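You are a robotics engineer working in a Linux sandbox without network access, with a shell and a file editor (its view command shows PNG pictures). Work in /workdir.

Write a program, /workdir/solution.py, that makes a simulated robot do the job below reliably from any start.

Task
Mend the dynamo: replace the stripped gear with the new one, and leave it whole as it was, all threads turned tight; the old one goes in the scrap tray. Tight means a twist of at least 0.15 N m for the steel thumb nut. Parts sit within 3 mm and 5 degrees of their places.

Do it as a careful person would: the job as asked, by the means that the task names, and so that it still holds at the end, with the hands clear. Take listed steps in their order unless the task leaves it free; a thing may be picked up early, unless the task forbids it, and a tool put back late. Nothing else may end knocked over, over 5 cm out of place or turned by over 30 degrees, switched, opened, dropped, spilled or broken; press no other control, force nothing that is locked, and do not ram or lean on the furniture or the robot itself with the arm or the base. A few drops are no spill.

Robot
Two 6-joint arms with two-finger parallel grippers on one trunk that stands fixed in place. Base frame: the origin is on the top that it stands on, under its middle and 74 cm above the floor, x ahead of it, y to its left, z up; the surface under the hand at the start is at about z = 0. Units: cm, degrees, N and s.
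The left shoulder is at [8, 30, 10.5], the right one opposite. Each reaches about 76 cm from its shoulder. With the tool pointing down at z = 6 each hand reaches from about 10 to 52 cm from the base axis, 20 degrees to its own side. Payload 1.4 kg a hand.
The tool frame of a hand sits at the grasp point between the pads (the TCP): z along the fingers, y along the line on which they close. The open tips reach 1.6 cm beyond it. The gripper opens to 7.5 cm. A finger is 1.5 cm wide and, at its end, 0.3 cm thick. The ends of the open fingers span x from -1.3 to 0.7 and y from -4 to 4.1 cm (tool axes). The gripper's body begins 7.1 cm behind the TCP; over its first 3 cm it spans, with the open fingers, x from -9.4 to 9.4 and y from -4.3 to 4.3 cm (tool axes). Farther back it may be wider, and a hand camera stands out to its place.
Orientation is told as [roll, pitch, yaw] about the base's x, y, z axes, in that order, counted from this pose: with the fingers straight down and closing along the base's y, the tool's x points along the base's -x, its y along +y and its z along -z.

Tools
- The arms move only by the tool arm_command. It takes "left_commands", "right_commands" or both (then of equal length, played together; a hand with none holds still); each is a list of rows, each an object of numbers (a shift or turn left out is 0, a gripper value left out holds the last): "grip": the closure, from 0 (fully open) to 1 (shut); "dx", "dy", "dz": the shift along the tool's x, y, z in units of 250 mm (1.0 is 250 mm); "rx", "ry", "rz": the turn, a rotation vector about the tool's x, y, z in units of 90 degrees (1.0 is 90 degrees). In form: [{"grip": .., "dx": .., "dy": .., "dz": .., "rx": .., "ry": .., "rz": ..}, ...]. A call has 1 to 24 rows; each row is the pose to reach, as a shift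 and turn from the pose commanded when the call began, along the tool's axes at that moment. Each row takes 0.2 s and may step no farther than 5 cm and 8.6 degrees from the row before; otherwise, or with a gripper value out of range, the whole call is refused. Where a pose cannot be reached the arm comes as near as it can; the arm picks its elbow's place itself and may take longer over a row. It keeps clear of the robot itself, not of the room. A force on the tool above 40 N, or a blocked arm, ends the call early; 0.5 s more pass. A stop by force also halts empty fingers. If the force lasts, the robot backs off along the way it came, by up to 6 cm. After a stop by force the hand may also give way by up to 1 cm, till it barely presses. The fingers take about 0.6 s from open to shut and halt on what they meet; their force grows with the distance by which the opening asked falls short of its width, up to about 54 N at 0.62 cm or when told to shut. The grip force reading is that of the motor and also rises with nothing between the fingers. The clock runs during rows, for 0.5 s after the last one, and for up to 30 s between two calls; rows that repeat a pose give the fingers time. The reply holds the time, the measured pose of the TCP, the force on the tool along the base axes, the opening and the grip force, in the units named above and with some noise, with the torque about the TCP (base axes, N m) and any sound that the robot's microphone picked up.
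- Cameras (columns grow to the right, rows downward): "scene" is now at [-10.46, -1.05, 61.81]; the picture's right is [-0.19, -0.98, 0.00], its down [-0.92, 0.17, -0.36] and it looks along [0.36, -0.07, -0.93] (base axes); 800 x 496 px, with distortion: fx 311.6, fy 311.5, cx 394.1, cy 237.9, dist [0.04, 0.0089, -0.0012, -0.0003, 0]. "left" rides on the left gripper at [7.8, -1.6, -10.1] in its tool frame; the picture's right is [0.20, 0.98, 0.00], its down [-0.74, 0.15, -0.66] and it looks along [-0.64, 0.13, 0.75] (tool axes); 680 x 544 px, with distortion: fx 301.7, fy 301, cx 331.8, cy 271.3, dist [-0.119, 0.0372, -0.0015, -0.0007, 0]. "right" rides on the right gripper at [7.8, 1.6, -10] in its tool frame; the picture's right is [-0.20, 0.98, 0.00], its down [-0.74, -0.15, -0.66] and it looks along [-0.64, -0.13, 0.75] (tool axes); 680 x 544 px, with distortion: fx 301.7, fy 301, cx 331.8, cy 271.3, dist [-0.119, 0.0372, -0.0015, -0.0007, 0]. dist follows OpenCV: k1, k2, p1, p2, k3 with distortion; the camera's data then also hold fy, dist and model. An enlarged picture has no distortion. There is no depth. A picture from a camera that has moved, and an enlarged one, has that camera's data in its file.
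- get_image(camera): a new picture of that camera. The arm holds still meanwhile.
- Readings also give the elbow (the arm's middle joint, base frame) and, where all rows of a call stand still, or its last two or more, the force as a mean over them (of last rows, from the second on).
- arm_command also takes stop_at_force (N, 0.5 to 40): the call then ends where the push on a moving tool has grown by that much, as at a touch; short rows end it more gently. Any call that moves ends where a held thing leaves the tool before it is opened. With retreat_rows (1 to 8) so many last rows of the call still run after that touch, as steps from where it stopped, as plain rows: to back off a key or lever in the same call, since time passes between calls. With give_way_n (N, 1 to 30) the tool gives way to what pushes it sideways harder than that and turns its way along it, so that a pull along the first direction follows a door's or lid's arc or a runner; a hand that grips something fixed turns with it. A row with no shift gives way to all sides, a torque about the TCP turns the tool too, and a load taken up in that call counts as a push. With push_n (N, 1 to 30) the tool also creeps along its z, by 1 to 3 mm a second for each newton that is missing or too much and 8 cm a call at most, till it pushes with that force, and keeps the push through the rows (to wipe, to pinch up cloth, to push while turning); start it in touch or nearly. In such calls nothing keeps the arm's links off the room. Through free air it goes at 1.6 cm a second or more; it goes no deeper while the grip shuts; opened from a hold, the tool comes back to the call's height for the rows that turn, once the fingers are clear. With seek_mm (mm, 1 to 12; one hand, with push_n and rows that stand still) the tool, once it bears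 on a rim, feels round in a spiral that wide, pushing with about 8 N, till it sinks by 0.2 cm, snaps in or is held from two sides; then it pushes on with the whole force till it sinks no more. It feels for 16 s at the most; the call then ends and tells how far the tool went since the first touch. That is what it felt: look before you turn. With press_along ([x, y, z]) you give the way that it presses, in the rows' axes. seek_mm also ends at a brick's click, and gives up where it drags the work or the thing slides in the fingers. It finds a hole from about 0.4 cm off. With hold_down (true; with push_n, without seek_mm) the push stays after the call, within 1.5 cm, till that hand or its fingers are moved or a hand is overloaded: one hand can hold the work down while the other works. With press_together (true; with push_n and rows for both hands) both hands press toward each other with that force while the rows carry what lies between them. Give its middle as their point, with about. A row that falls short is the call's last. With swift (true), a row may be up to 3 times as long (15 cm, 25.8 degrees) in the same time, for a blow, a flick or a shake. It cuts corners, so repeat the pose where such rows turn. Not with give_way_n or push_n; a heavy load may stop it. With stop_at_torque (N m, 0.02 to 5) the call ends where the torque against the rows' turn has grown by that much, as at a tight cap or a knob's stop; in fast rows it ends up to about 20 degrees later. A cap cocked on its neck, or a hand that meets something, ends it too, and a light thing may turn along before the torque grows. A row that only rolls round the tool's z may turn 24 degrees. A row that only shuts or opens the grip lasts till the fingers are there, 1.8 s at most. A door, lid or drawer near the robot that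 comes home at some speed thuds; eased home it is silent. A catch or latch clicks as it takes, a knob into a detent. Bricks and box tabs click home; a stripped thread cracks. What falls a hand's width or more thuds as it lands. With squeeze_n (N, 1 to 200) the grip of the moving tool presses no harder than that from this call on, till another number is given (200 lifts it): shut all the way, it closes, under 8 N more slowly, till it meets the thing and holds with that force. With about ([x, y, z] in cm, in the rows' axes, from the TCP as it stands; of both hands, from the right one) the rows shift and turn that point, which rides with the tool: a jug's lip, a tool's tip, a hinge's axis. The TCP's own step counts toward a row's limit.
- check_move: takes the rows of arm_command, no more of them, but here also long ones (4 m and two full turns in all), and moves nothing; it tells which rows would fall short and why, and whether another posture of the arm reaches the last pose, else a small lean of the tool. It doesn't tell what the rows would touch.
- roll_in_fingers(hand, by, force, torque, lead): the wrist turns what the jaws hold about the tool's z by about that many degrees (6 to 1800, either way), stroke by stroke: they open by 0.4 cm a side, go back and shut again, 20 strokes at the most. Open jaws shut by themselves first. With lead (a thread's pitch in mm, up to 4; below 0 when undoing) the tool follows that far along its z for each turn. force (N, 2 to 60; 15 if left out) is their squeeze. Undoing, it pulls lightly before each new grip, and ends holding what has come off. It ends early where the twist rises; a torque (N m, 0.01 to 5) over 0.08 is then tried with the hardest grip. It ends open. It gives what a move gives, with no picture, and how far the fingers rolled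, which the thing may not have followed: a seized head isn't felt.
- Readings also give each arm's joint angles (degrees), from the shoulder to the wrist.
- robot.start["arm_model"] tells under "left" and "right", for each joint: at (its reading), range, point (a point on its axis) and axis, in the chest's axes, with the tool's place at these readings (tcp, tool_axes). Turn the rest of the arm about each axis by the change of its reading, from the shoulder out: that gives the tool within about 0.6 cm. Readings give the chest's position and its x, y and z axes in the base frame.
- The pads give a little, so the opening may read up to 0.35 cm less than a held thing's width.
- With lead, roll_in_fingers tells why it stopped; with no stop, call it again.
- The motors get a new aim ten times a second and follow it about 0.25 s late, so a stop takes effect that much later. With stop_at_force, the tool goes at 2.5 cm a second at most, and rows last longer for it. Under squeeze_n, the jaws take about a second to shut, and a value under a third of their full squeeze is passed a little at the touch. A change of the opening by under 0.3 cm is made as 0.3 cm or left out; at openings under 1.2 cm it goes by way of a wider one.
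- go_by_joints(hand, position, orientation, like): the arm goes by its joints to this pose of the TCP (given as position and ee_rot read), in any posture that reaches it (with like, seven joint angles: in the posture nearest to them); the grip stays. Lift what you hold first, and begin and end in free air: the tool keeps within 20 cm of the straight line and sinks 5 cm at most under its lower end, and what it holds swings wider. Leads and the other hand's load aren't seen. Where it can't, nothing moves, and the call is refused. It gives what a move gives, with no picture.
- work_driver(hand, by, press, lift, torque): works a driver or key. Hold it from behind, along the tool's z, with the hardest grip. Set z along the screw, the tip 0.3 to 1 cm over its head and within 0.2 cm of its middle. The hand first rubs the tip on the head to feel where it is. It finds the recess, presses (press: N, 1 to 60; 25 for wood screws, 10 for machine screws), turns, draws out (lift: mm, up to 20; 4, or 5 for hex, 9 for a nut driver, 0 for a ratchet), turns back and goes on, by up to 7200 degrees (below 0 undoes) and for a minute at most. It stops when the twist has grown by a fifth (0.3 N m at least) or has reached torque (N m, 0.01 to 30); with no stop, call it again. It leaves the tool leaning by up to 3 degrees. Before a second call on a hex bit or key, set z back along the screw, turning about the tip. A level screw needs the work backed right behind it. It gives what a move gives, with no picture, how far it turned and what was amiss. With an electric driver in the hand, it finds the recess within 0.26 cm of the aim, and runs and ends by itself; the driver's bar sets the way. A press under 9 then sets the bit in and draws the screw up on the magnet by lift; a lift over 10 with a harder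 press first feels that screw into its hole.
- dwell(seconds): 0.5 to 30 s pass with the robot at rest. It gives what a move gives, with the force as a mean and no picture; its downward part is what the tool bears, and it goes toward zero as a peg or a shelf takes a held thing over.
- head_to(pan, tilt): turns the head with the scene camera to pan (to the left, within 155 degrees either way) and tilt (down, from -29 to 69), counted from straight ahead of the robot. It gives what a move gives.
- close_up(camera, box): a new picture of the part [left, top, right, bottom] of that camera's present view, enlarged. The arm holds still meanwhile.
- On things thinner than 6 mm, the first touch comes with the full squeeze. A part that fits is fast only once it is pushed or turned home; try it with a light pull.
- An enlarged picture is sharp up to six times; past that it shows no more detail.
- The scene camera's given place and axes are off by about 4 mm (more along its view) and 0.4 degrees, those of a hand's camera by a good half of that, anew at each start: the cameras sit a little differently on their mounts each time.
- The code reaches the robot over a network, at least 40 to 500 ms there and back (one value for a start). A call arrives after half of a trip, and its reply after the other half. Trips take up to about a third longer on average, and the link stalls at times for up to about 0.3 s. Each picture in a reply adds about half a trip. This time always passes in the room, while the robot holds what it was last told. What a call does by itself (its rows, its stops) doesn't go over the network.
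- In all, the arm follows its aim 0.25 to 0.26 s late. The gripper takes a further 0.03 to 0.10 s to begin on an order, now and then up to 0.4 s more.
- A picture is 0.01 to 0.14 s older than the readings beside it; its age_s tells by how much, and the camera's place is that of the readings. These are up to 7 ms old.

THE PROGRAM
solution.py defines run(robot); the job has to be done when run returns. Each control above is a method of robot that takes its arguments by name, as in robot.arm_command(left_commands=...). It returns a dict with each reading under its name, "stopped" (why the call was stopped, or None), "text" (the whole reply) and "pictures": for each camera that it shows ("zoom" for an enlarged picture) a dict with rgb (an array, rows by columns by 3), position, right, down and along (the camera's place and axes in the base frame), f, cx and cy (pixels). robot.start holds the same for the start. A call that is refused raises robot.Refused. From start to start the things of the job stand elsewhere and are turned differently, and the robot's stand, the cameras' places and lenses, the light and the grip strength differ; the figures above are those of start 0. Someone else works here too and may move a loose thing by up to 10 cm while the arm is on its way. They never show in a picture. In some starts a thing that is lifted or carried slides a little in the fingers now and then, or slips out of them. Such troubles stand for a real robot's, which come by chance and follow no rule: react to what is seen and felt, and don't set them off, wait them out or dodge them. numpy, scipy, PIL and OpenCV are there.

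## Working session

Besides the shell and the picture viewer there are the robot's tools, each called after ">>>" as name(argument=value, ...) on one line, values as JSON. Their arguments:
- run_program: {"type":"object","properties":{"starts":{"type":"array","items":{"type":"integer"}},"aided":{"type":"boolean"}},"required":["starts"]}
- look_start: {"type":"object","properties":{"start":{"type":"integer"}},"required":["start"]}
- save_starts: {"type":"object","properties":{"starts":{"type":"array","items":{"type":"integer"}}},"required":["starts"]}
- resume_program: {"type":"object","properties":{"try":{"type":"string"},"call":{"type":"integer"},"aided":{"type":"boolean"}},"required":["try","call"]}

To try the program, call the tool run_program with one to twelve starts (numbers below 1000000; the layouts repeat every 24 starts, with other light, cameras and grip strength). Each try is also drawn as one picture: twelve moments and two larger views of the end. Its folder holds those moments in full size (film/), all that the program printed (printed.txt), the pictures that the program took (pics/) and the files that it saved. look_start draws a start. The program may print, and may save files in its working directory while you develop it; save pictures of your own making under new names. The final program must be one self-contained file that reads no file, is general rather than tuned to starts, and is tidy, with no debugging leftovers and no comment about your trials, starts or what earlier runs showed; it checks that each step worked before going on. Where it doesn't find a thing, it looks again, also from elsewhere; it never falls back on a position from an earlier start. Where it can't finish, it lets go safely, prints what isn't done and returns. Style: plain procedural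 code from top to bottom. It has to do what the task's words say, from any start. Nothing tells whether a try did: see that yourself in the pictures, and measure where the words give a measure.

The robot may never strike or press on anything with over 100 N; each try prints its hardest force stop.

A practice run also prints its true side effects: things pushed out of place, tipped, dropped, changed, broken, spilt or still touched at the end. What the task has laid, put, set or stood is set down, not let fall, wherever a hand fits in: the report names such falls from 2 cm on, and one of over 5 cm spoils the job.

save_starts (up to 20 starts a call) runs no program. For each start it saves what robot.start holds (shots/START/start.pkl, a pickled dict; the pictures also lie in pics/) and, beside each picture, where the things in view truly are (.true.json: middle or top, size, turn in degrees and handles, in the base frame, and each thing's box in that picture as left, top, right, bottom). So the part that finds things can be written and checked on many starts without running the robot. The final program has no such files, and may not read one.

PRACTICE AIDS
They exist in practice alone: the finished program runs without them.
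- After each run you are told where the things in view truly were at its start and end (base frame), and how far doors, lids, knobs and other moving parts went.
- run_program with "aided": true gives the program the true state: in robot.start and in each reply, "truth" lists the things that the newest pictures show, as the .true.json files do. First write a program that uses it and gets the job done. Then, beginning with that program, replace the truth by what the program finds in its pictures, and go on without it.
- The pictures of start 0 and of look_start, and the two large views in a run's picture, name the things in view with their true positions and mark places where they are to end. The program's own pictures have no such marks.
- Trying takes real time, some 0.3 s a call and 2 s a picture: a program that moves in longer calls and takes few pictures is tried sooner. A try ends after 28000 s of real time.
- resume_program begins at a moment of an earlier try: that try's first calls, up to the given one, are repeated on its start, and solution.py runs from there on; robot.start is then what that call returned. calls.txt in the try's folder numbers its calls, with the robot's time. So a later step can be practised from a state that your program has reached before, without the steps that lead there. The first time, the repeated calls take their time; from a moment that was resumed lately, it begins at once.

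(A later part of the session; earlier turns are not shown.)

```bash
cd /workdir; ls; ls dev runs; wc -l dev/*.py; cat dev/p1_geom.py
```

```text
dev
pics
runs
shots
solution.py
start0
dev:
dev.py
e1.py
e10.py
e11.py
e12.py
e13.py
e2.py
e3.py
e4.py
e5.py
e6.py
e7.py
e8.py
e9.py
kin.py
lib0.py
mk.sh
mont.py
o.py
off.py
p1_geom.py
p2_arm.py
p3_find.py
p4_job.py
t1.py
t2.py
t3.py
t4.py
t5.py
t6.py
t7.py
t8.py
t9.py
tmp.py
vis0.py

runs:
002_start0
003_start0
004_start0
005_start2
006_start0
006_start12
006_start8
007_start0
008_start0
009_start0
010_start0
011_start0
012_start15
012_start19
012_start8
013_start0
014_start0
015_start0
016_start0
   47 dev/dev.py
   18 dev/e1.py
   24 dev/e10.py
   14 dev/e11.py
   22 dev/e12.py
   30 dev/e13.py
   17 dev/e2.py
   22 dev/e3.py
   23 dev/e4.py
   22 dev/e5.py
   10 dev/e6.py
   22 dev/e7.py
   13 dev/e8.py
   19 dev/e9.py
   27 dev/kin.py
   43 dev/lib0.py
   12 dev/mont.py
   43 dev/o.py
   35 dev/off.py
  230 dev/p1_geom.py
  228 dev/p2_arm.py
  259 dev/p3_find.py
  178 dev/p4_job.py
   15 dev/t1.py
   14 dev/t2.py
   39 dev/t3.py
   35 dev/t4.py
   36 dev/t5.py
   11 dev/t6.py
   12 dev/t7.py
   15 dev/t8.py
    7 dev/t9.py
  240 dev/tmp.py
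   99 dev/vis0.py
 1881 total
import cv2
import numpy as np
from scipy.ndimage import map_coordinates
from scipy.spatial.transform import Rotation

inv = np.linalg.inv
SIDE = {'left': 1.0, 'right': -1.0}
DOWN = np.diag([-1.0, 1.0, -1.0, 1.0])
JOINT_LIMITS = np.array([[-148, 148], [-88, 118], [2, 175], [-88, 88], [2, 178], [-118, 118]], float)


# ---------------------------------------------------------------- geometry

def pose(x=0.0, y=0.0, z=0.0, rx=0.0, ry=0.0, rz=0.0):
    """A 4 x 4 pose from a shift and a rotation vector in degrees."""
    T = np.eye(4)
    T[:3, :3] = cv2.Rodrigues(np.radians([rx, ry, rz]))[0]
    T[:3, 3] = x, y, z
    return T


def numbers(T):
    """The inverse of pose()."""
    return np.r_[T[:3, 3], Rotation.from_matrix(T[:3, :3]).as_rotvec(degrees=True)]


def carry(T, points):
    return np.asarray(points, float) @ T[:3, :3].T + T[:3, 3]


def unit(v):
    return v / np.maximum(np.linalg.norm(v, axis=-1, keepdims=True), 1e-9)


def wrap(angle, period=360.0):
    return (angle + period / 2) % period - period / 2


def heading(T):
    return np.degrees(np.arctan2(-T[0, 1], T[1, 1]))


def upright(x, y, z, yaw):
    """The pose of a hand that points straight down."""
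    return pose(x, y, z, rz=yaw) @ DOWN


def jacobian(function, x, step=1e-3):
    at = function(x)
    return at, np.stack([(function(x + d) - at) / step for d in np.eye(len(x)) * step], 1)


def forward(hand, q):
    s = SIDE[hand]
    return (pose(6, 30 * s, 10.5, rz=-s * q[0]) @ pose(2, ry=q[1]) @ pose(z=26.4, ry=q[2] - 90)
            @ pose(24.5, 0, 6, ry=q[3] - 90) @ pose(z=-7.4, rx=s * (q[4] - 90)) @ pose(rz=s * q[5])
            @ pose(-4.44, 0, -16.6) @ DOWN)


def backward(hand, T):
    """The joint angles that give a pose with the hand pointing roughly down."""
    s = SIDE[hand]
    U = T @ DOWN
    wrist = carry(U, [4.44, 0, 16.6]) - [6, 30 * s, 10.5]
    swing = np.degrees(np.arctan2(wrist[1], wrist[0]))
    pitch, lean, roll = Rotation.from_matrix((pose(rz=-swing) @ U)[:3, :3]).as_euler('YXZ', degrees=True)
    r = np.hypot(wrist[0], wrist[1]) - 2 + 7.4 * np.sin(np.radians(pitch))
    z = wrist[2] + 7.4 * np.cos(np.radians(pitch))
    upper, fore, span = 26.4, np.hypot(24.5, 6), np.hypot(r, z)
    at_shoulder = np.degrees(np.arccos(np.clip((upper ** 2 + span ** 2 - fore ** 2) / (2 * upper * span), -1, 1)))
    at_elbow = np.degrees(np.arccos(np.clip((upper ** 2 + fore ** 2 - span ** 2) / (2 * upper * fore), -1, 1)))
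    shoulder = np.degrees(np.arctan2(r, z)) - at_shoulder
    elbow = 180 - at_elbow + np.degrees(np.arctan2(6, 24.5))
    return np.array([-s * swing, shoulder, elbow, pitch + 180 - shoulder - elbow, 90 + s * lean, s * roll])


def joint_margin(q):
    return min((q - JOINT_LIMITS[:, 0]).min(), (JOINT_LIMITS[:, 1] - q).min())


# ---------------------------------------------------------------- pictures

def camera_pose(pic):
    u, _, vt = np.linalg.svd(np.array([pic['right'], pic['down'], pic['along']], float).T)
    T = pose(*pic['position'])
    T[:3, :3] = u @ vt
    return T


def project(pic, points):
    depth = np.maximum(points[..., 2], 0.5)
    x, y = points[..., 0] / depth, points[..., 1] / depth
    if pic.get('dist') is not None:
        k1, k2, p1, p2, k3 = pic['dist']
        r2 = np.minimum(x * x + y * y, 3.0)
        k = 1 + r2 * (k1 + r2 * (k2 + r2 * k3))
        x, y = (x * k + 2 * p1 * x * y + p2 * (r2 + 2 * x * x),
                y * k + p1 * (r2 + 2 * y * y) + 2 * p2 * x * y)
    return np.stack([pic['f'] * x + pic['cx'], pic.get('fy', pic['f']) * y + pic['cy']], -1)


def rays(pic, pixels):
    pixels = np.asarray(pixels, float)
    focal = np.array([pic['f'], pic.get('fy', pic['f'])])
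    ray = np.concatenate([(pixels - [pic['cx'], pic['cy']]) / focal, np.ones(pixels.shape[:-1] + (1,))], -1)
    for _ in range(12):
        ray[..., :2] += (pixels - project(pic, ray)) / focal
    return ray


def on_plane(pic, camera, pixels, z):
    """Where the rays of these pixels meet the level z."""
    ray = rays(pic, pixels) @ camera[:3, :3].T
    return camera[:3, 3] + ray * (z - camera[2, 3]) / ray[..., 2:]


def sample(image, pixels):
    if image.ndim == 3:
        return np.stack([sample(image[..., c], pixels) for c in range(image.shape[2])], -1)
    return map_coordinates(image, [pixels[..., 1], pixels[..., 0]], order=1, mode='nearest')


def within(pic, pixels, margin=6):
    rows, columns = pic['rgb'].shape[:2]
    return ((pixels > margin) & (pixels < [columns - margin, rows - margin])).all(-1)


def prepared(pic):
    """The picture with its colour as floats and with maps of its brightness and blueness."""
    colour = np.asarray(pic['rgb'], np.float32)
    soft = cv2.GaussianBlur(colour, (0, 0), 0.7)
    blue = (soft[..., 2] - soft[..., 0]) / (soft[..., 2] + soft[..., 0] + 20)
    return dict(pic, colour=colour, soft=soft, blue=blue, dark=-np.log(soft.mean(2) + 10), tone=np.log(soft + 25))


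def edge_normals(pic, T, points, outward, along):
    """The pixels of outline points and the outward normals there."""
    at = project(pic, carry(T, points))
    tangent = unit(project(pic, carry(T, points + 0.02 * along)) - at)
    normal = np.stack([tangent[:, 1], -tangent[:, 0]], -1)
    sign = np.sign(np.sum(normal * (project(pic, carry(T, points + 0.02 * outward)) - at), -1))
    return at, normal * sign[:, None]


def find_steps(feature, at, normal, reach, inside=-np.inf, outside=np.inf):
    """Along each normal, the place and the size of the largest fall of a map, or change of a colour."""
    k = 6
    t = np.arange(-reach - k / 2, reach + k / 2 + 0.01, 0.5)
    values = np.atleast_3d(sample(feature, at[:, None] + normal[:, None] * t[:, None]))
    sums = np.cumsum(np.pad(values, ((0, 0), (1, 0), (0, 0))), 1)
    i = np.arange(k, len(t) - k)
    before, after = (sums[:, i] - sums[:, i - k]) / k, (sums[:, i + k + 1] - sums[:, i + 1]) / k
    if feature.ndim == 3:
        fall = np.linalg.norm(before - after, axis=-1)
    else:
        before, after = before[..., 0], after[..., 0]
        fall = (before - after) * (before > np.reshape(inside, (-1, 1))) * (after < np.reshape(outside, (-1, 1)))
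    best = (fall * (1 - 0.3 * np.abs(t[i]) / reach)).argmax(1)
    return t[i][best], fall[np.arange(len(at)), best]


def sharpen_steps(pic, at, normal, offset):
    """The same places to a fraction of a pixel, from the colours on both sides."""
    t = np.linspace(-3, 3, 25)
    profile = sample(pic['colour'], at[:, None] + normal[:, None] * (offset[:, None] + t)[..., None])
    inner, outer = profile[:, :4].mean(1), profile[:, -4:].mean(1)
    change = inner - outer
    share = np.einsum('ijk,ik->ij', profile - outer[:, None], change) / (np.sum(change ** 2, 1)[:, None] + 1e-6)
    return offset + (np.clip(share, 0, 1).mean(1) - 0.5) * 6.25


def robust_fit(misfit, x, scale, prior, steps=5):
    """Least squares that disregards outliers; prior is the inverse covariance of x about zero."""
    for _ in range(steps):
        error, J = jacobian(misfit, x)
        weight = 1 / (1 + (error / scale) ** 2) ** 2 / scale ** 2
        information = J.T @ (J * weight[:, None]) + prior
        x = x - np.linalg.solve(information, J.T @ (weight * error) + prior @ x)
    return x, misfit(x), information


def box_outline(low, high, radius, eye, gap=0.35):
    """Points, outward normals and directions along the outline of a box with rounded edges."""
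    low, high = np.array(low, float) + radius, np.array(high, float) - radius
    found = []
    for a in range(3):
        b, c = (a + 1) % 3, (a + 2) % 3
        for sb, sc in ((-1, -1), (-1, 1), (1, -1), (1, 1)):
            corner = np.zeros(3)
            corner[b], corner[c] = (high if sb > 0 else low)[b], (high if sc > 0 else low)[c]
            sight = (eye - corner) * (np.arange(3) != a)
            sine = radius / np.linalg.norm(sight)
            for s in (-1, 1):
                normal = s * np.cross(unit(sight), np.eye(3)[a]) * np.sqrt(1 - sine ** 2) + unit(sight) * sine
                if normal[b] * sb > 0 and normal[c] * sc > 0:
                    for t in np.linspace(low[a] + 0.1, high[a] - 0.1, max(2, int((high[a] - low[a]) / gap))):
                        found.append([corner + radius * normal + t * np.eye(3)[a], normal, np.eye(3)[a]])
    return np.array(found).transpose(1, 0, 2)


def cogs(count, root, tip, root_angle=1.0, tip_angle=0.0, points=120):
    """The outline of a toothed wheel, with a tooth on its x axis."""
    a = (np.arange(points) + 0.5) * 360 / points
    r = np.interp(np.abs(wrap(a, 360 / count)), [tip_angle, root_angle], [tip, root])
    fine = a[:, None] + [-0.1, 0.1]
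    slope = np.diff(np.interp(np.abs(wrap(fine, 360 / count)), [tip_angle, root_angle], [tip, root]))[:, 0] / np.radians(0.2)
    radial = np.stack([np.cos(np.radians(a)), np.sin(np.radians(a))], 1)
    return radial * r[:, None], unit(radial * r[:, None] - radial[:, ::-1] * [-1, 1] * slope[:, None])


def circle(radius, x=0.0, points=40):
    places, outward = cogs(1, radius, radius, points=points)
    return places + [x, 0], outward


def line(start, end, points):
    return np.linspace(start, end, points), np.tile(unit(np.subtract(end, start))[::-1] * [1, -1], (points, 1))


def shape(*walls):
    """Upright walls, each an outline with its lower and upper level, as rows of x, y, normal, low and high."""
    return np.vstack([np.c_[places, outward, np.tile([low, high], (len(places), 1))] for (places, outward), low, high in walls])


def wall_outline(walls, eye):
    """Points, outward normals and directions along the outline of such walls."""
    facing = np.sum(walls[:, 2:4] * (eye[:2] - walls[:, :2]), 1) > 0
    zero = np.zeros(len(walls))
    return (np.c_[walls[:, :2], np.where(facing, walls[:, 4], walls[:, 5])], np.c_[walls[:, 2:4], zero],
            np.c_[-walls[:, 3], walls[:, 2], zero])
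```

```bash
cd /workdir; cat dev/p2_arm.py
```

```text
# ---------------------------------------------------------------- what is known of the robot and the room

# The ends of straight stretches of the left hand's open fingers' outline, in the tool frame.
FINGER_EDGES = np.array([
    [0.580, -4.483, -1.268, 0.578, -4.071, 1.006], [0.582, -5.705, -4.180, 0.594, -4.752, -1.917],
    [-0.997, -3.682, 0.841, -2.777, -3.774, -0.808], [0.656, 4.077, 1.073, 0.664, 4.482, -1.248],
    [0.677, 4.728, -1.885, 0.684, 5.684, -4.192], [-2.644, 3.830, -0.893, -0.967, 3.761, 0.926],
    [-0.334, 3.755, 1.435, 0.452, 3.791, 1.523]]).reshape(-1, 2, 3)
FINGER_HULL = np.array([[x, y, z] for z, xs, ys in ((1.65, (-0.7, 0.8), (0, 0.5)), (-4.4, (-6.6, 0.8), (0, 2.9)),
                                                    (-7.5, (-9.4, -1), (0, 3.2))) for x in xs for y in ys])
BODY_HULL = np.array([[x, y, z] for x in (-9.4, -1.4) for y in (-5.2, 5.2) for z in (-5.4, -9)])
TIP = 1.55
CASE_LOW, CASE_HIGH = (-12.25, -5.5, 0.0), (12.25, 5.5, 3.8)

# The state of the filter: for each arm six lasting joint errors, six passing ones (play) and a
# height error; then the dynamo's x, y and heading.
ARM_SLOT = {'left': 0, 'right': 13}
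LASTING = np.array([0.7, 0.7, 1.0, 2.0, 2.0, 3.5])
PASSING = np.array([0.16, 0.07, 0.07, 0.12, 0.12, 0.15])
S = {}


class Trouble(Exception):
    """A step that did not work and could not be made good."""


def begin(robot):
    spread = np.r_[LASTING, PASSING, 0.4]
    S.update(robot=robot, read=robot.start, state=np.zeros(29), cover=np.diag(np.r_[spread, spread, 0.5, 0.5, 1.0] ** 2),
             given_mount={}, mount={}, lens=robot.start['pictures'], place={})
    for hand in SIDE:
        S['given_mount'][hand] = inv(read_pose(hand)) @ camera_pose(robot.start['pictures'][hand])
        S['mount'][hand] = S['given_mount'][hand]


def read_pose(hand):
    T = pose(*S['read'][hand + '_position'])
    T[:3, :3] = Rotation.from_euler('xyz', S['read'][hand + '_ee_rot'], degrees=True).as_matrix()
    return T @ DOWN


def opening(hand):
    return S['read'][hand + '_grip_width']


def true_pose(hand, read=None, state=None):
    """Where the hand truly is when it reads this pose."""
    e = (S['state'] if state is None else state)[ARM_SLOT[hand]:][:13]
    q = backward(hand, read_pose(hand) if read is None else read)
    return pose(z=e[12]) @ forward(hand, q + e[:6] + e[6:12])


def joints_for(hand, T):
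    """The joint readings at which the hand truly has this pose."""
    e = S['state'][ARM_SLOT[hand]:][:13]
    return backward(hand, pose(z=-e[12]) @ T) - e[:6] - e[6:12]


def dynamo(state=None):
    x, y, yaw = (S['state'] if state is None else state)[26:]
    return pose(x, y, rz=yaw)


def loosen_dynamo(shift, turn):
    S['cover'][26:, 26:] += np.diag([shift, shift, turn]) ** 2


def note_motion(hand, before):
    """Let the filter forget the joints' play, by as much as the arm has moved."""
    moved = np.abs(backward(hand, read_pose(hand)) - backward(hand, before)).max()
    keep = np.exp(-0.1 - moved / 10)
    slot = np.arange(6) + ARM_SLOT[hand] + 6
    scale = np.ones(29)
    scale[slot] = keep
    S['state'] *= scale
    S['cover'] *= np.outer(scale, scale)
    S['cover'][slot, slot] += PASSING ** 2 * (1 - keep ** 2)
    S['cover'][slot - 6, slot - 6] += 0.0002 * moved


# ---------------------------------------------------------------- moving

def act(hand, control, /, **arguments):
    before = read_pose(hand)
    S['read'] = getattr(S['robot'], control)(**arguments)
    note_motion(hand, before)
    return S['read']


def send(hand, steps, grip=None, **options):
    """Play poses that are given in the frame of the tool as it is now."""
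    rows = []
    for step in steps:
        values = numbers(step) / [25, 25, 25, 90, 90, 90]
        rows.append(dict(zip(('dx', 'dy', 'dz', 'rx', 'ry', 'rz'), map(float, values))))
        if grip is not None:
            rows[-1]['grip'] = float(grip)
    return act(hand, 'arm_command', **{hand + '_commands': rows}, **options)


def move(hand, goal, pace=2.5, spin=7.5, rest=0, **options):
    """Go straight to a true pose; return why the move was stopped, if it was."""
    while True:
        here, origin = true_pose(hand), inv(read_pose(hand))
        shift = goal[:3, 3] - here[:3, 3]
        turn = joints_for(hand, goal)[5] * SIDE[hand] - joints_for(hand, goal)[0] * SIDE[hand]
        turn -= joints_for(hand, here)[5] * SIDE[hand] - joints_for(hand, here)[0] * SIDE[hand]
        lean = numbers(inv(here) @ pose(rz=-turn) @ goal)[3:]
        count = int(max(1, np.ceil(np.linalg.norm(shift) / pace), np.ceil((abs(turn) + np.linalg.norm(lean)) / spin)))
        steps = []
        for f in np.arange(1, min(count, 24 - rest) + 1) / count:
            T = pose(rz=turn * f) @ here @ pose(0, 0, 0, *lean * f)
            T[:3, 3] = here[:3, 3] + shift * f
            q = np.clip(joints_for(hand, T), JOINT_LIMITS[:, 0] + 0.5, JOINT_LIMITS[:, 1] - 0.5)
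            steps.append(origin @ forward(hand, q))
        reply = send(hand, steps + steps[-1:] * rest, **options)
        if reply['stopped'] or len(steps) == count:
            return reply['stopped']


def set_opening(hand, width):
    send(hand, [np.eye(4)], grip=1 - width / 7.5, squeeze_n=200)


def shut(hand, force):
    send(hand, [np.eye(4)] * 3, grip=1, squeeze_n=force)
    return opening(hand)


# ---------------------------------------------------------------- looking

def picture(camera):
    pic = prepared(S['robot'].get_image(camera=camera)['pictures'][camera])
    if camera in SIDE:
        pic['hidden'] = gripper_mask(camera, pic)
    return pic


def gripper_mask(hand, pic):
    mask = np.zeros(pic['rgb'].shape[:2], np.uint8)
    finger = FINGER_HULL + [0, opening(hand) / 2, 0]
    for hull in (finger, finger * [1, -1, 1], BODY_HULL):
        cv2.fillConvexPoly(mask, cv2.convexHull(project(pic, carry(inv(S['mount'][hand]), hull)).astype(np.int32)), 1)
    return mask.astype(np.float32)


def enlarged(hand, point, width):
    """A close-up of a point that is given in the tool frame, about so many centimetres wide."""
    lens = S['lens'][hand]
    rows, columns = lens['rgb'].shape[:2]
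    point = carry(inv(S['mount'][hand]), point)
    size = np.clip(width * lens['f'] / point[2], columns / 6, columns) * np.array([1, rows / columns])
    corner = np.clip(project(lens, point) - size / 2, 0, [columns, rows] - size)
    box = [int(round(v)) for v in np.r_[corner, corner + size]]
    return prepared(S['robot'].close_up(camera=hand, box=box)['pictures']['zoom'])


def hand_camera(hand, pic, state=None):
    """The true pose of the camera that took this picture."""
    return true_pose(hand, camera_pose(pic) @ inv(S['given_mount'][hand]), state) @ S['mount'][hand]


def fit_mount(hand, pic):
    """Find where the camera sits on the hand from the outline of the open fingers."""
    edges = FINGER_EDGES * [1, SIDE[hand], 1]
    t = np.linspace(0, 1, 20)[:, None]
    points = (edges[:, :1] * (1 - t) + edges[:, 1:] * t).reshape(-1, 3)
    along = np.repeat(unit(edges[:, 1] - edges[:, 0]), 20, 0)

    def pixels(x, points):
        return project(pic, carry(inv(pose(*x) @ S['given_mount'][hand]), points))

    x = np.zeros(3)
    for reach in (20, 10, 5, 2, 2):
        at = pixels(x, points)
        normal = SIDE[hand] * unit(pixels(x, points + 0.02 * along) - at)[:, ::-1] * [1, -1]
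        offset, fall = find_steps(pic['dark'], at, normal, reach, inside=-4.6)
        seen = at + normal * (sharpen_steps(pic, at, normal, offset) if reach < 5 else offset)[:, None]
        x, error, _ = robust_fit(lambda x: np.sum((pixels(x, points) - seen) * normal, 1)[fall > 0.25],
                                 x, max(reach / 3, 0.5), np.eye(3) / 0.5 ** 2)
    S['mount'][hand] = pose(*x) @ S['given_mount'][hand]
    return np.sum(np.abs(error) < 0.7) > 100


def fit_case(pic, guess, prior, reaches):
    """Fit the case's outline, starting from a guess of its pose in the camera's frame."""
    x = np.zeros(6)
    for reach in reaches:
        T = pose(*x) @ guess
        points, outward, along = box_outline(CASE_LOW, CASE_HIGH, 0.25, inv(T)[:3, 3])
        at, normal = edge_normals(pic, T, points, outward, along)
        top = (points[:, 2] > 3) & (along[:, 2] == 0)
        offset, fall = find_steps(pic['blue'], at, normal, reach, np.where(top, 0.12, -0.15), np.where(top, 0.05, -0.12))
        seen = at + normal * (sharpen_steps(pic, at, normal, offset) if reach < 5 else offset)[:, None]
        use = within(pic, seen) & (fall > np.where(top, 0.2, 0.1)) & (carry(T, points)[:, 2] > 2)
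        weight = np.where(top, 1, 0.2)
        x, error, information = robust_fit(
            lambda x: (weight * np.sum((project(pic, carry(pose(*x) @ guess, points)) - seen) * normal, 1))[use],
            x, reach / 3 if reach > 3 else 0.4, prior)
    return x, information, int(np.sum((np.abs(error) < 0.6) & top[use]))


def prior_about(T, spread):
    """The inverse covariance of a step pose(*x) @ T, from the spreads along and about T's own axes."""
    J = jacobian(lambda x: numbers(T @ pose(*x) @ inv(T)), np.zeros(6))[1]
    return inv(J @ np.diag(spread) ** 2 @ J.T)


def sight_case(hand, pic, most_surprise=4.0):
    """Correct the filter by the case's outline in a hand's picture; tell whether that was found."""
    def case_in_camera(state):
        return inv(hand_camera(hand, pic, state)) @ dynamo(state)

    guess = case_in_camera(S['state'])
    J = jacobian(lambda state: numbers(case_in_camera(state) @ inv(guess)), S['state'])[1]
    spread = J @ S['cover'] @ J.T + np.eye(6) * 1e-6
    blur = 300 * np.radians(np.sqrt(np.trace(spread[3:, 3:]))) + 15 * np.sqrt(np.trace(spread[:3, :3]))
    x, information, count = fit_case(pic, guess, inv(spread), [r for r in (40, 25, 15, 8) if r < 5 * blur] + [4, 3, 3])
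    surprise = np.sqrt(x @ inv(spread) @ x)
    if surprise > 3.5 or count < 60: trace('case', hand, count, 'surprise', round(surprise, 1), x.round(2))
    if count < 42 or surprise > most_surprise:
        return False
    gain = S['cover'] @ J.T @ inv(spread)
    S['state'] = S['state'] + gain @ x
    S['cover'] = S['cover'] - gain @ (spread - inv(information)) @ gain.T
    return True
```

```bash
cd /workdir; cat dev/p3_find.py
```

```text
# ---------------------------------------------------------------- finding things

def plan_view(pic, camera, z, low, high, step):
    """The picture as seen from above on the level z: its grid of places, their colours and which are in view."""
    grid = np.stack(np.meshgrid(np.arange(low[0], high[0], step), np.arange(low[1], high[1], step), [z], indexing='ij'), -1)[:, :, 0]
    local = carry(inv(camera), grid)
    pixels = project(pic, local)
    seen = within(pic, pixels, 2) & (local[..., 2] > 0.55 * np.linalg.norm(local, axis=-1))
    if 'hidden' in pic:
        seen &= sample(pic['hidden'], pixels) < 0.5
    return grid, sample(pic['soft'], pixels), seen


def contrast(a, b):
    return (a - b) / (a + b + 20)


def is_blue(colour):
    return contrast(colour[..., 2], colour[..., 0]) > 0.14


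def is_red(colour):
    return (contrast(colour[..., 0], colour[..., 1]) > 0.27) & (contrast(colour[..., 1], colour[..., 2]) < 0.15)


def is_yellow(colour):
    return (contrast(colour[..., 1], colour[..., 2]) > 0.32) & (contrast(colour[..., 0], colour[..., 1]) < 0.2)


def is_plain(colour):
    """Neither wood nor any strong colour."""
    warmth = contrast(colour[..., 0], colour[..., 2])
    strength = contrast(colour.max(-1), colour.min(-1))
    wood = warmth[(warmth > 0.07) & (strength < 0.36)]
    return (warmth < 0.5 * (np.median(wood) if wood.size > 100 else 0.15)) & (strength < 0.17)


def best_places(grid, values, size, pattern, yaws, count=1):
    """The poses at which a pattern of weights fits a plan view best, each with its score."""
    step = grid[1, 0, 0] - grid[0, 0, 0]
    u, v = np.meshgrid(*[np.arange(-round(size / step), round(size / step) + 1) * step] * 2, indexing='ij')
    scores = np.array([cv2.filter2D(values.astype(np.float32), -1, pattern(c * u + s * v, c * v - s * u).astype(np.float32),
                                    borderType=cv2.BORDER_CONSTANT)
                       for c, s in zip(np.cos(np.radians(yaws)), np.sin(np.radians(yaws)))])
    best, found = scores.max(0), []
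    for _ in range(count):
        i = np.unravel_index(best.argmax(), best.shape)
        found.append((best[i], pose(*grid[i][:2], rz=yaws[scores[(slice(None),) + i].argmax()])))
        best[np.linalg.norm(grid - grid[i], axis=-1) < 2] = -1
    return found


def share(mask):
    return mask / mask.sum()


def case_pattern(u, v):
    beyond = np.maximum(np.abs(u) - 12.25, np.abs(v) - 5.5)
    return share((beyond < 0) & (beyond > -1.5)) - 0.7 * share((beyond > 0.3) & (beyond < 2.5))


def spot_dynamo(pic, camera):
    """The dynamo's x, y and heading from anywhere in a picture, or None."""
    grid, colour, seen = plan_view(pic, camera, CASE_HIGH[2], (-5, -30), (45, 40), 0.2)
    score, rough = best_places(grid, is_blue(colour) & seen, 17, case_pattern, np.arange(-180, 0, 2))[0]
    if score < 0.35:
        return None
    guess = inv(camera) @ rough
    x, _, count = fit_case(pic, guess, prior_about(guess, [1.5, 1.5, 0.1, 0.1, 0.1, 4]), (20, 10, 6, 3, 3))
    found = camera @ pose(*x) @ guess
    return np.r_[found[:2, 3], heading(found)] if count > 40 else None


def place_dynamo(found):
    S['state'][26:] = found
    S['cover'][26:], S['cover'][:, 26:] = 0, 0
    loosen_dynamo(0.7, 1.0)


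def look(hand):
    """Take a picture with the hand's camera and bring what is known of the dynamo's place up to date."""
    pic = picture(hand)
    if sight_case(hand, pic):
        return pic
    for shift, turn in ((0.3, 1.5), (1.5, 6.0)):
        loosen_dynamo(shift, turn)
        if sight_case(hand, pic, 8.0):
            return pic
    found = spot_dynamo(pic, hand_camera(hand, pic))
    if found is not None:
        place_dynamo(found)
        if sight_case(hand, pic, 8.0):
            return pic
    raise Trouble('the dynamo is not to be seen')


def settle(hand, aim, near=0.12, tries=3):
    """Bring the hand to a pose that is given in the dynamo's frame, by looking and correcting."""
    for attempt in range(tries):
        pic = look(hand)
        error = numbers(inv(true_pose(hand)) @ dynamo() @ aim)
        trace('  settle', error.round(2))
        if np.hypot(*error[:2]) < near and abs(error[2]) < 1.5 * near and np.linalg.norm(error[3:]) < 1.2:
            break
        move(hand, dynamo() @ aim, rest=1)
        if np.linalg.norm(error[:3]) < 2.5 * near:
            break
    return pic


def case_raised(hand, u):
    """How far the case stands above its place on the table at u; infinite where it is not seen."""
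    pic = picture(hand)
    guess = inv(hand_camera(hand, pic)) @ dynamo()
    x, _, count = fit_case(pic, guess, prior_about(guess @ pose(-u), [0.1, 0.1, 0.15, 0.5, 2.0, 0.5]), (25, 15, 8, 4, 3))
    trace('raised', count, carry(inv(guess) @ pose(*x) @ guess, [u, 0, 0]).round(2))
    return carry(inv(guess) @ pose(*x) @ guess, [u, 0, 0])[2] if count > 30 else np.inf


def disc_pattern(radius, rim):
    return lambda u, v: share(np.hypot(u, v) < radius) - share(np.abs(np.hypot(u, v) - radius - rim) < rim / 2)


OUTLINES = {
    'nut': shape((circle(1.205, points=80), 1.45, 1.45), (circle(0.335), 1.45, 1.45)),
    'knob': shape((cogs(12, 2.16, 2.3, 10, 2, 144), 1.05, 2.1)),
    'new gear': shape((cogs(20, 1.77, 2.19, 6.2, 1.8, 240), 0, 0.6), (circle(0.325), 1.8, 1.8)),
    'bar': shape((line((-11, -1.6), (11, -1.6), 60), 0.5, 0.5), (line((11, 1.6), (-11, 1.6), 60), 0.5, 0.5),
                 (line((11.5, -1.4), (11.5, 1.4), 12), 0.5, 0.5), (line((-11.5, 1.4), (-11.5, -1.4), 12), 0.5, 0.5),
                 (circle(0.68, -3.5, 30), 0.5, 0.5), (circle(0.35, -10, 10), 0.5, 0.5), (circle(0.35, 10, 10), 0.5, 0.5))}


def edge_strength(pic, walls, T, shifts):
    """How much of an outline lies on edges of the picture, for a pose moved by each of many shifts along its own axes."""
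    points, outward, along = wall_outline(walls, inv(T)[:3, 3])
    normal = edge_normals(pic, T, points, outward, along)[1]
    at = project(pic, carry(T, points + shifts[:, None]))
    span = normal * max(1.5, 0.045 * pic['f'] / T[2, 3])
    change = np.linalg.norm(sample(pic['tone'], at + span) - sample(pic['tone'], at - span), axis=-1)
    return (np.minimum(change, 0.6) * within(pic, at)).mean(1)


def fit_outline(pic, name, guess, spread, shifts, turns=(0,)):
    """A thing's pose in the camera's frame, searched about a guess, and the share of its outline that fits."""
    walls = OUTLINES[name]
    shifts = np.stack(np.meshgrid(*shifts), -1).reshape(-1, 3)
    scores = [edge_strength(pic, walls, guess @ pose(rz=turn), carry(pose(rz=-turn), shifts)) for turn in turns]
    i, j = np.unravel_index(np.argmax(scores), np.shape(scores))
    guess = guess @ pose(rz=turns[i])
    x = numbers(guess @ pose(*carry(pose(rz=-turns[i]), shifts[j])) @ inv(guess))
    prior = prior_about(guess @ pose(rz=-turns[i]), spread)
    for reach in np.maximum(np.array([0.12, 0.06, 0.04]) * pic['f'] / guess[2, 3], 2.5):
        T = pose(*x) @ guess
        points, outward, along = wall_outline(walls, inv(T)[:3, 3])
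        at, normal = edge_normals(pic, T, points, outward, along)
        offset, fall = find_steps(pic['tone'], at, normal, reach)
        seen = at + normal * sharpen_steps(pic, at, normal, offset)[:, None]
        use = within(pic, seen) & (fall > 0.1)
        x, error, _ = robust_fit(lambda x: np.sum((project(pic, carry(pose(*x) @ guess, points)) - seen) * normal, 1)[use],
                                 x, reach / 3, prior)
    if 'DBG' in globals(): DBG.update(at=project(pic, carry(pose(*x) @ guess, points)), good=seen[use][np.abs(error) < reach / 2], bad=seen[use][np.abs(error) >= reach / 2])
    return pose(*x) @ guess, np.sum(np.abs(error) < reach / 2) / max(within(pic, at).sum(), 1)


def bar_pattern(u, v):
    beyond = np.maximum(np.abs(u) - 11.5, np.abs(v) - 1.6)
    return share(beyond < 0) - share((beyond > 0.4) & (beyond < 1.4))


# For each loose part: the level of its widest face and of the fingertips above its foot, its width in the grip,
# the grip's force, the angle after which it looks the same, and its pattern in a plan view.
PARTS = {
    'knob': dict(level=1.7, tips=0.65, width=4.45, force=40, period=30, size=4.5, pattern=disc_pattern(2.1, 1.3)),
    'nut': dict(level=1.45, tips=0.4, width=2.44, force=25, period=0, size=2.5, pattern=disc_pattern(1.1, 0.7)),
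    'bar': dict(level=0.5, tips=-0.05, width=3.15, force=45, period=360, size=13.5, pattern=bar_pattern),
    'new gear': dict(level=0.6, tips=0.85, width=1.75, force=30, period=18, size=4, pattern=disc_pattern(1.9, 1.0)),
    'old gear': dict(level=0.6, tips=0.85, width=1.75, force=30, period=18, size=4, pattern=disc_pattern(1.8, 1.0))}
OUTLINES['old gear'] = OUTLINES['new gear']
NEAR = np.arange(-0.42, 0.43, 0.06)


def turns_of(name):
    period = PARTS[name]['period']
    return (0, 180) if name == 'bar' else np.arange(-period / 2, period / 2, 3) if period else (0,)


def on_case(point):
    u, v, _ = carry(inv(dynamo()), point)
    return abs(u) < CASE_HIGH[0] and abs(v) < CASE_HIGH[1]


def spot(hand, pic, name, near, radius):
    """The pose of a part that lies within a radius of a place, from a hand's picture, or None."""
    part, camera, rough = PARTS[name], hand_camera(hand, pic), [(0.6, near)]
    near = near[:3, 3]
    for floor in (0.3 if 'gear' in name else 0.0, CASE_HIGH[2]):
        reach = radius + part['size']
        grid, colour, seen = plan_view(pic, camera, floor + part['level'], near[:2] - reach, near[:2] + reach, max(0.1, reach / 130))
        mask = (is_yellow if name == 'new gear' else is_plain)(colour) & seen
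        for score, T in best_places(grid, mask, part['size'], part['pattern'], np.arange(0, 180, 2) if name == 'bar' else [0], 5):
            away = np.linalg.norm(T[:2, 3] - near[:2])
            if score > 0.3 and away < radius and on_case(T[:3, 3]) == (floor > 1):
                rough.append((score - 0.02 * away, pose(z=floor) @ T))
    for score, T in sorted(rough, key=lambda r: -r[0]):
        found, fit = fit_outline(pic, name, inv(camera) @ T, (0.4, 0.4, 0.02, 0.2, 0.2, 4), (NEAR, NEAR, [0]), turns_of(name))
        trace('spot', name, round(score, 2), round(fit, 2), numbers(T).round(2), numbers(camera @ found).round(2))
        if fit > 0.55:
            return camera @ found
    return None


def spot_closely(hand, name, near):
    """The same from a close-up, for a part that is close below the hand."""
    if name == 'bar':
        pic = picture(hand)
    else:
        pic = enlarged(hand, carry(inv(true_pose(hand)) @ near, [0, 0, PARTS[name]['level']]), 2 * PARTS[name]['size'])
    camera = hand_camera(hand, pic)
    found, fit = fit_outline(pic, name, inv(camera) @ near, (0.4, 0.4, 0.2, 1, 1, 2), (NEAR * 1.5, NEAR * 1.5, [-0.2, 0, 0.2]), turns_of(name))
    trace('closely', name, round(fit, 2), numbers(camera @ found).round(2))
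    return camera @ found if fit > 0.5 else None


def spot_tray(pic, camera):
    """The middle of the red tray, or None."""
    grid, colour, seen = plan_view(pic, camera, 1.2, (0, -45), (45, 15), 0.3)
    score, found = best_places(grid, is_red(colour) & seen, 11, disc_pattern(5.5, 2.5), [0])[0]
    trace('tray', round(score, 2), found[:2, 3])
    return found[:2, 3] if score > 0.55 else None


def tooth_phase(pic, camera, middle, radius, count, values):
    """The angle at which a wheel has a tooth, from a ring of its picture through the teeth."""
    places = circle(radius, points=count * 12)[0]
    ring = sample(values, project(pic, carry(inv(camera), np.c_[places, np.zeros(len(places))] + middle)))
    wave = np.mean(ring * np.exp(1j * count * np.arctan2(places[:, 1], places[:, 0])))
    return np.degrees(np.angle(wave)) / count, abs(wave)


def in_hand(hand, name, expected=None):
    """The pose of the held part in the tool frame, or None where it is not seen there."""
    if expected is None:
        expected = DOWN @ pose(z=-TIP - PARTS[name]['tips'])
    along, up = np.arange(-0.7, 0.71, 0.05), np.arange(-0.45, 0.46, 0.15)
    if name == 'bar':
        pic = picture(hand)
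        camera = inv(true_pose(hand)) @ hand_camera(hand, pic)
        found, fit = fit_outline(pic, name, inv(camera) @ expected, (0.5, 0.15, 0.3, 0.5, 3, 0.7), (along, [-0.1, 0, 0.1], up))
        expected, spread, shifts, turns = camera @ found, (0.5, 0.02, 0.04, 0.2, 0.2, 0.1), (along / 2, [0], [0]), (0,)
        pic = enlarged(hand, carry(expected, [-2.5, 0, 0.5]), 7)
    else:
        fit, spread, shifts, turns = 1, (0.4, 0.15, 0.3, 0.5, 2, 4), (along, [-0.1, 0, 0.1], up), turns_of(name)
        pic = enlarged(hand, carry(expected, [0, 0, PARTS[name]['level']]), 4.6 if name == 'nut' else 7)
    camera = inv(true_pose(hand)) @ hand_camera(hand, pic)
    found, close_fit = fit_outline(pic, name, inv(camera) @ expected, spread, shifts, turns)
    trace('in hand', name, round(fit, 2), round(close_fit, 2), numbers(DOWN @ camera @ found @ pose(z=TIP + PARTS[name]['tips'])).round(2))
    return camera @ found if min(fit, close_fit) > 0.45 else None
```

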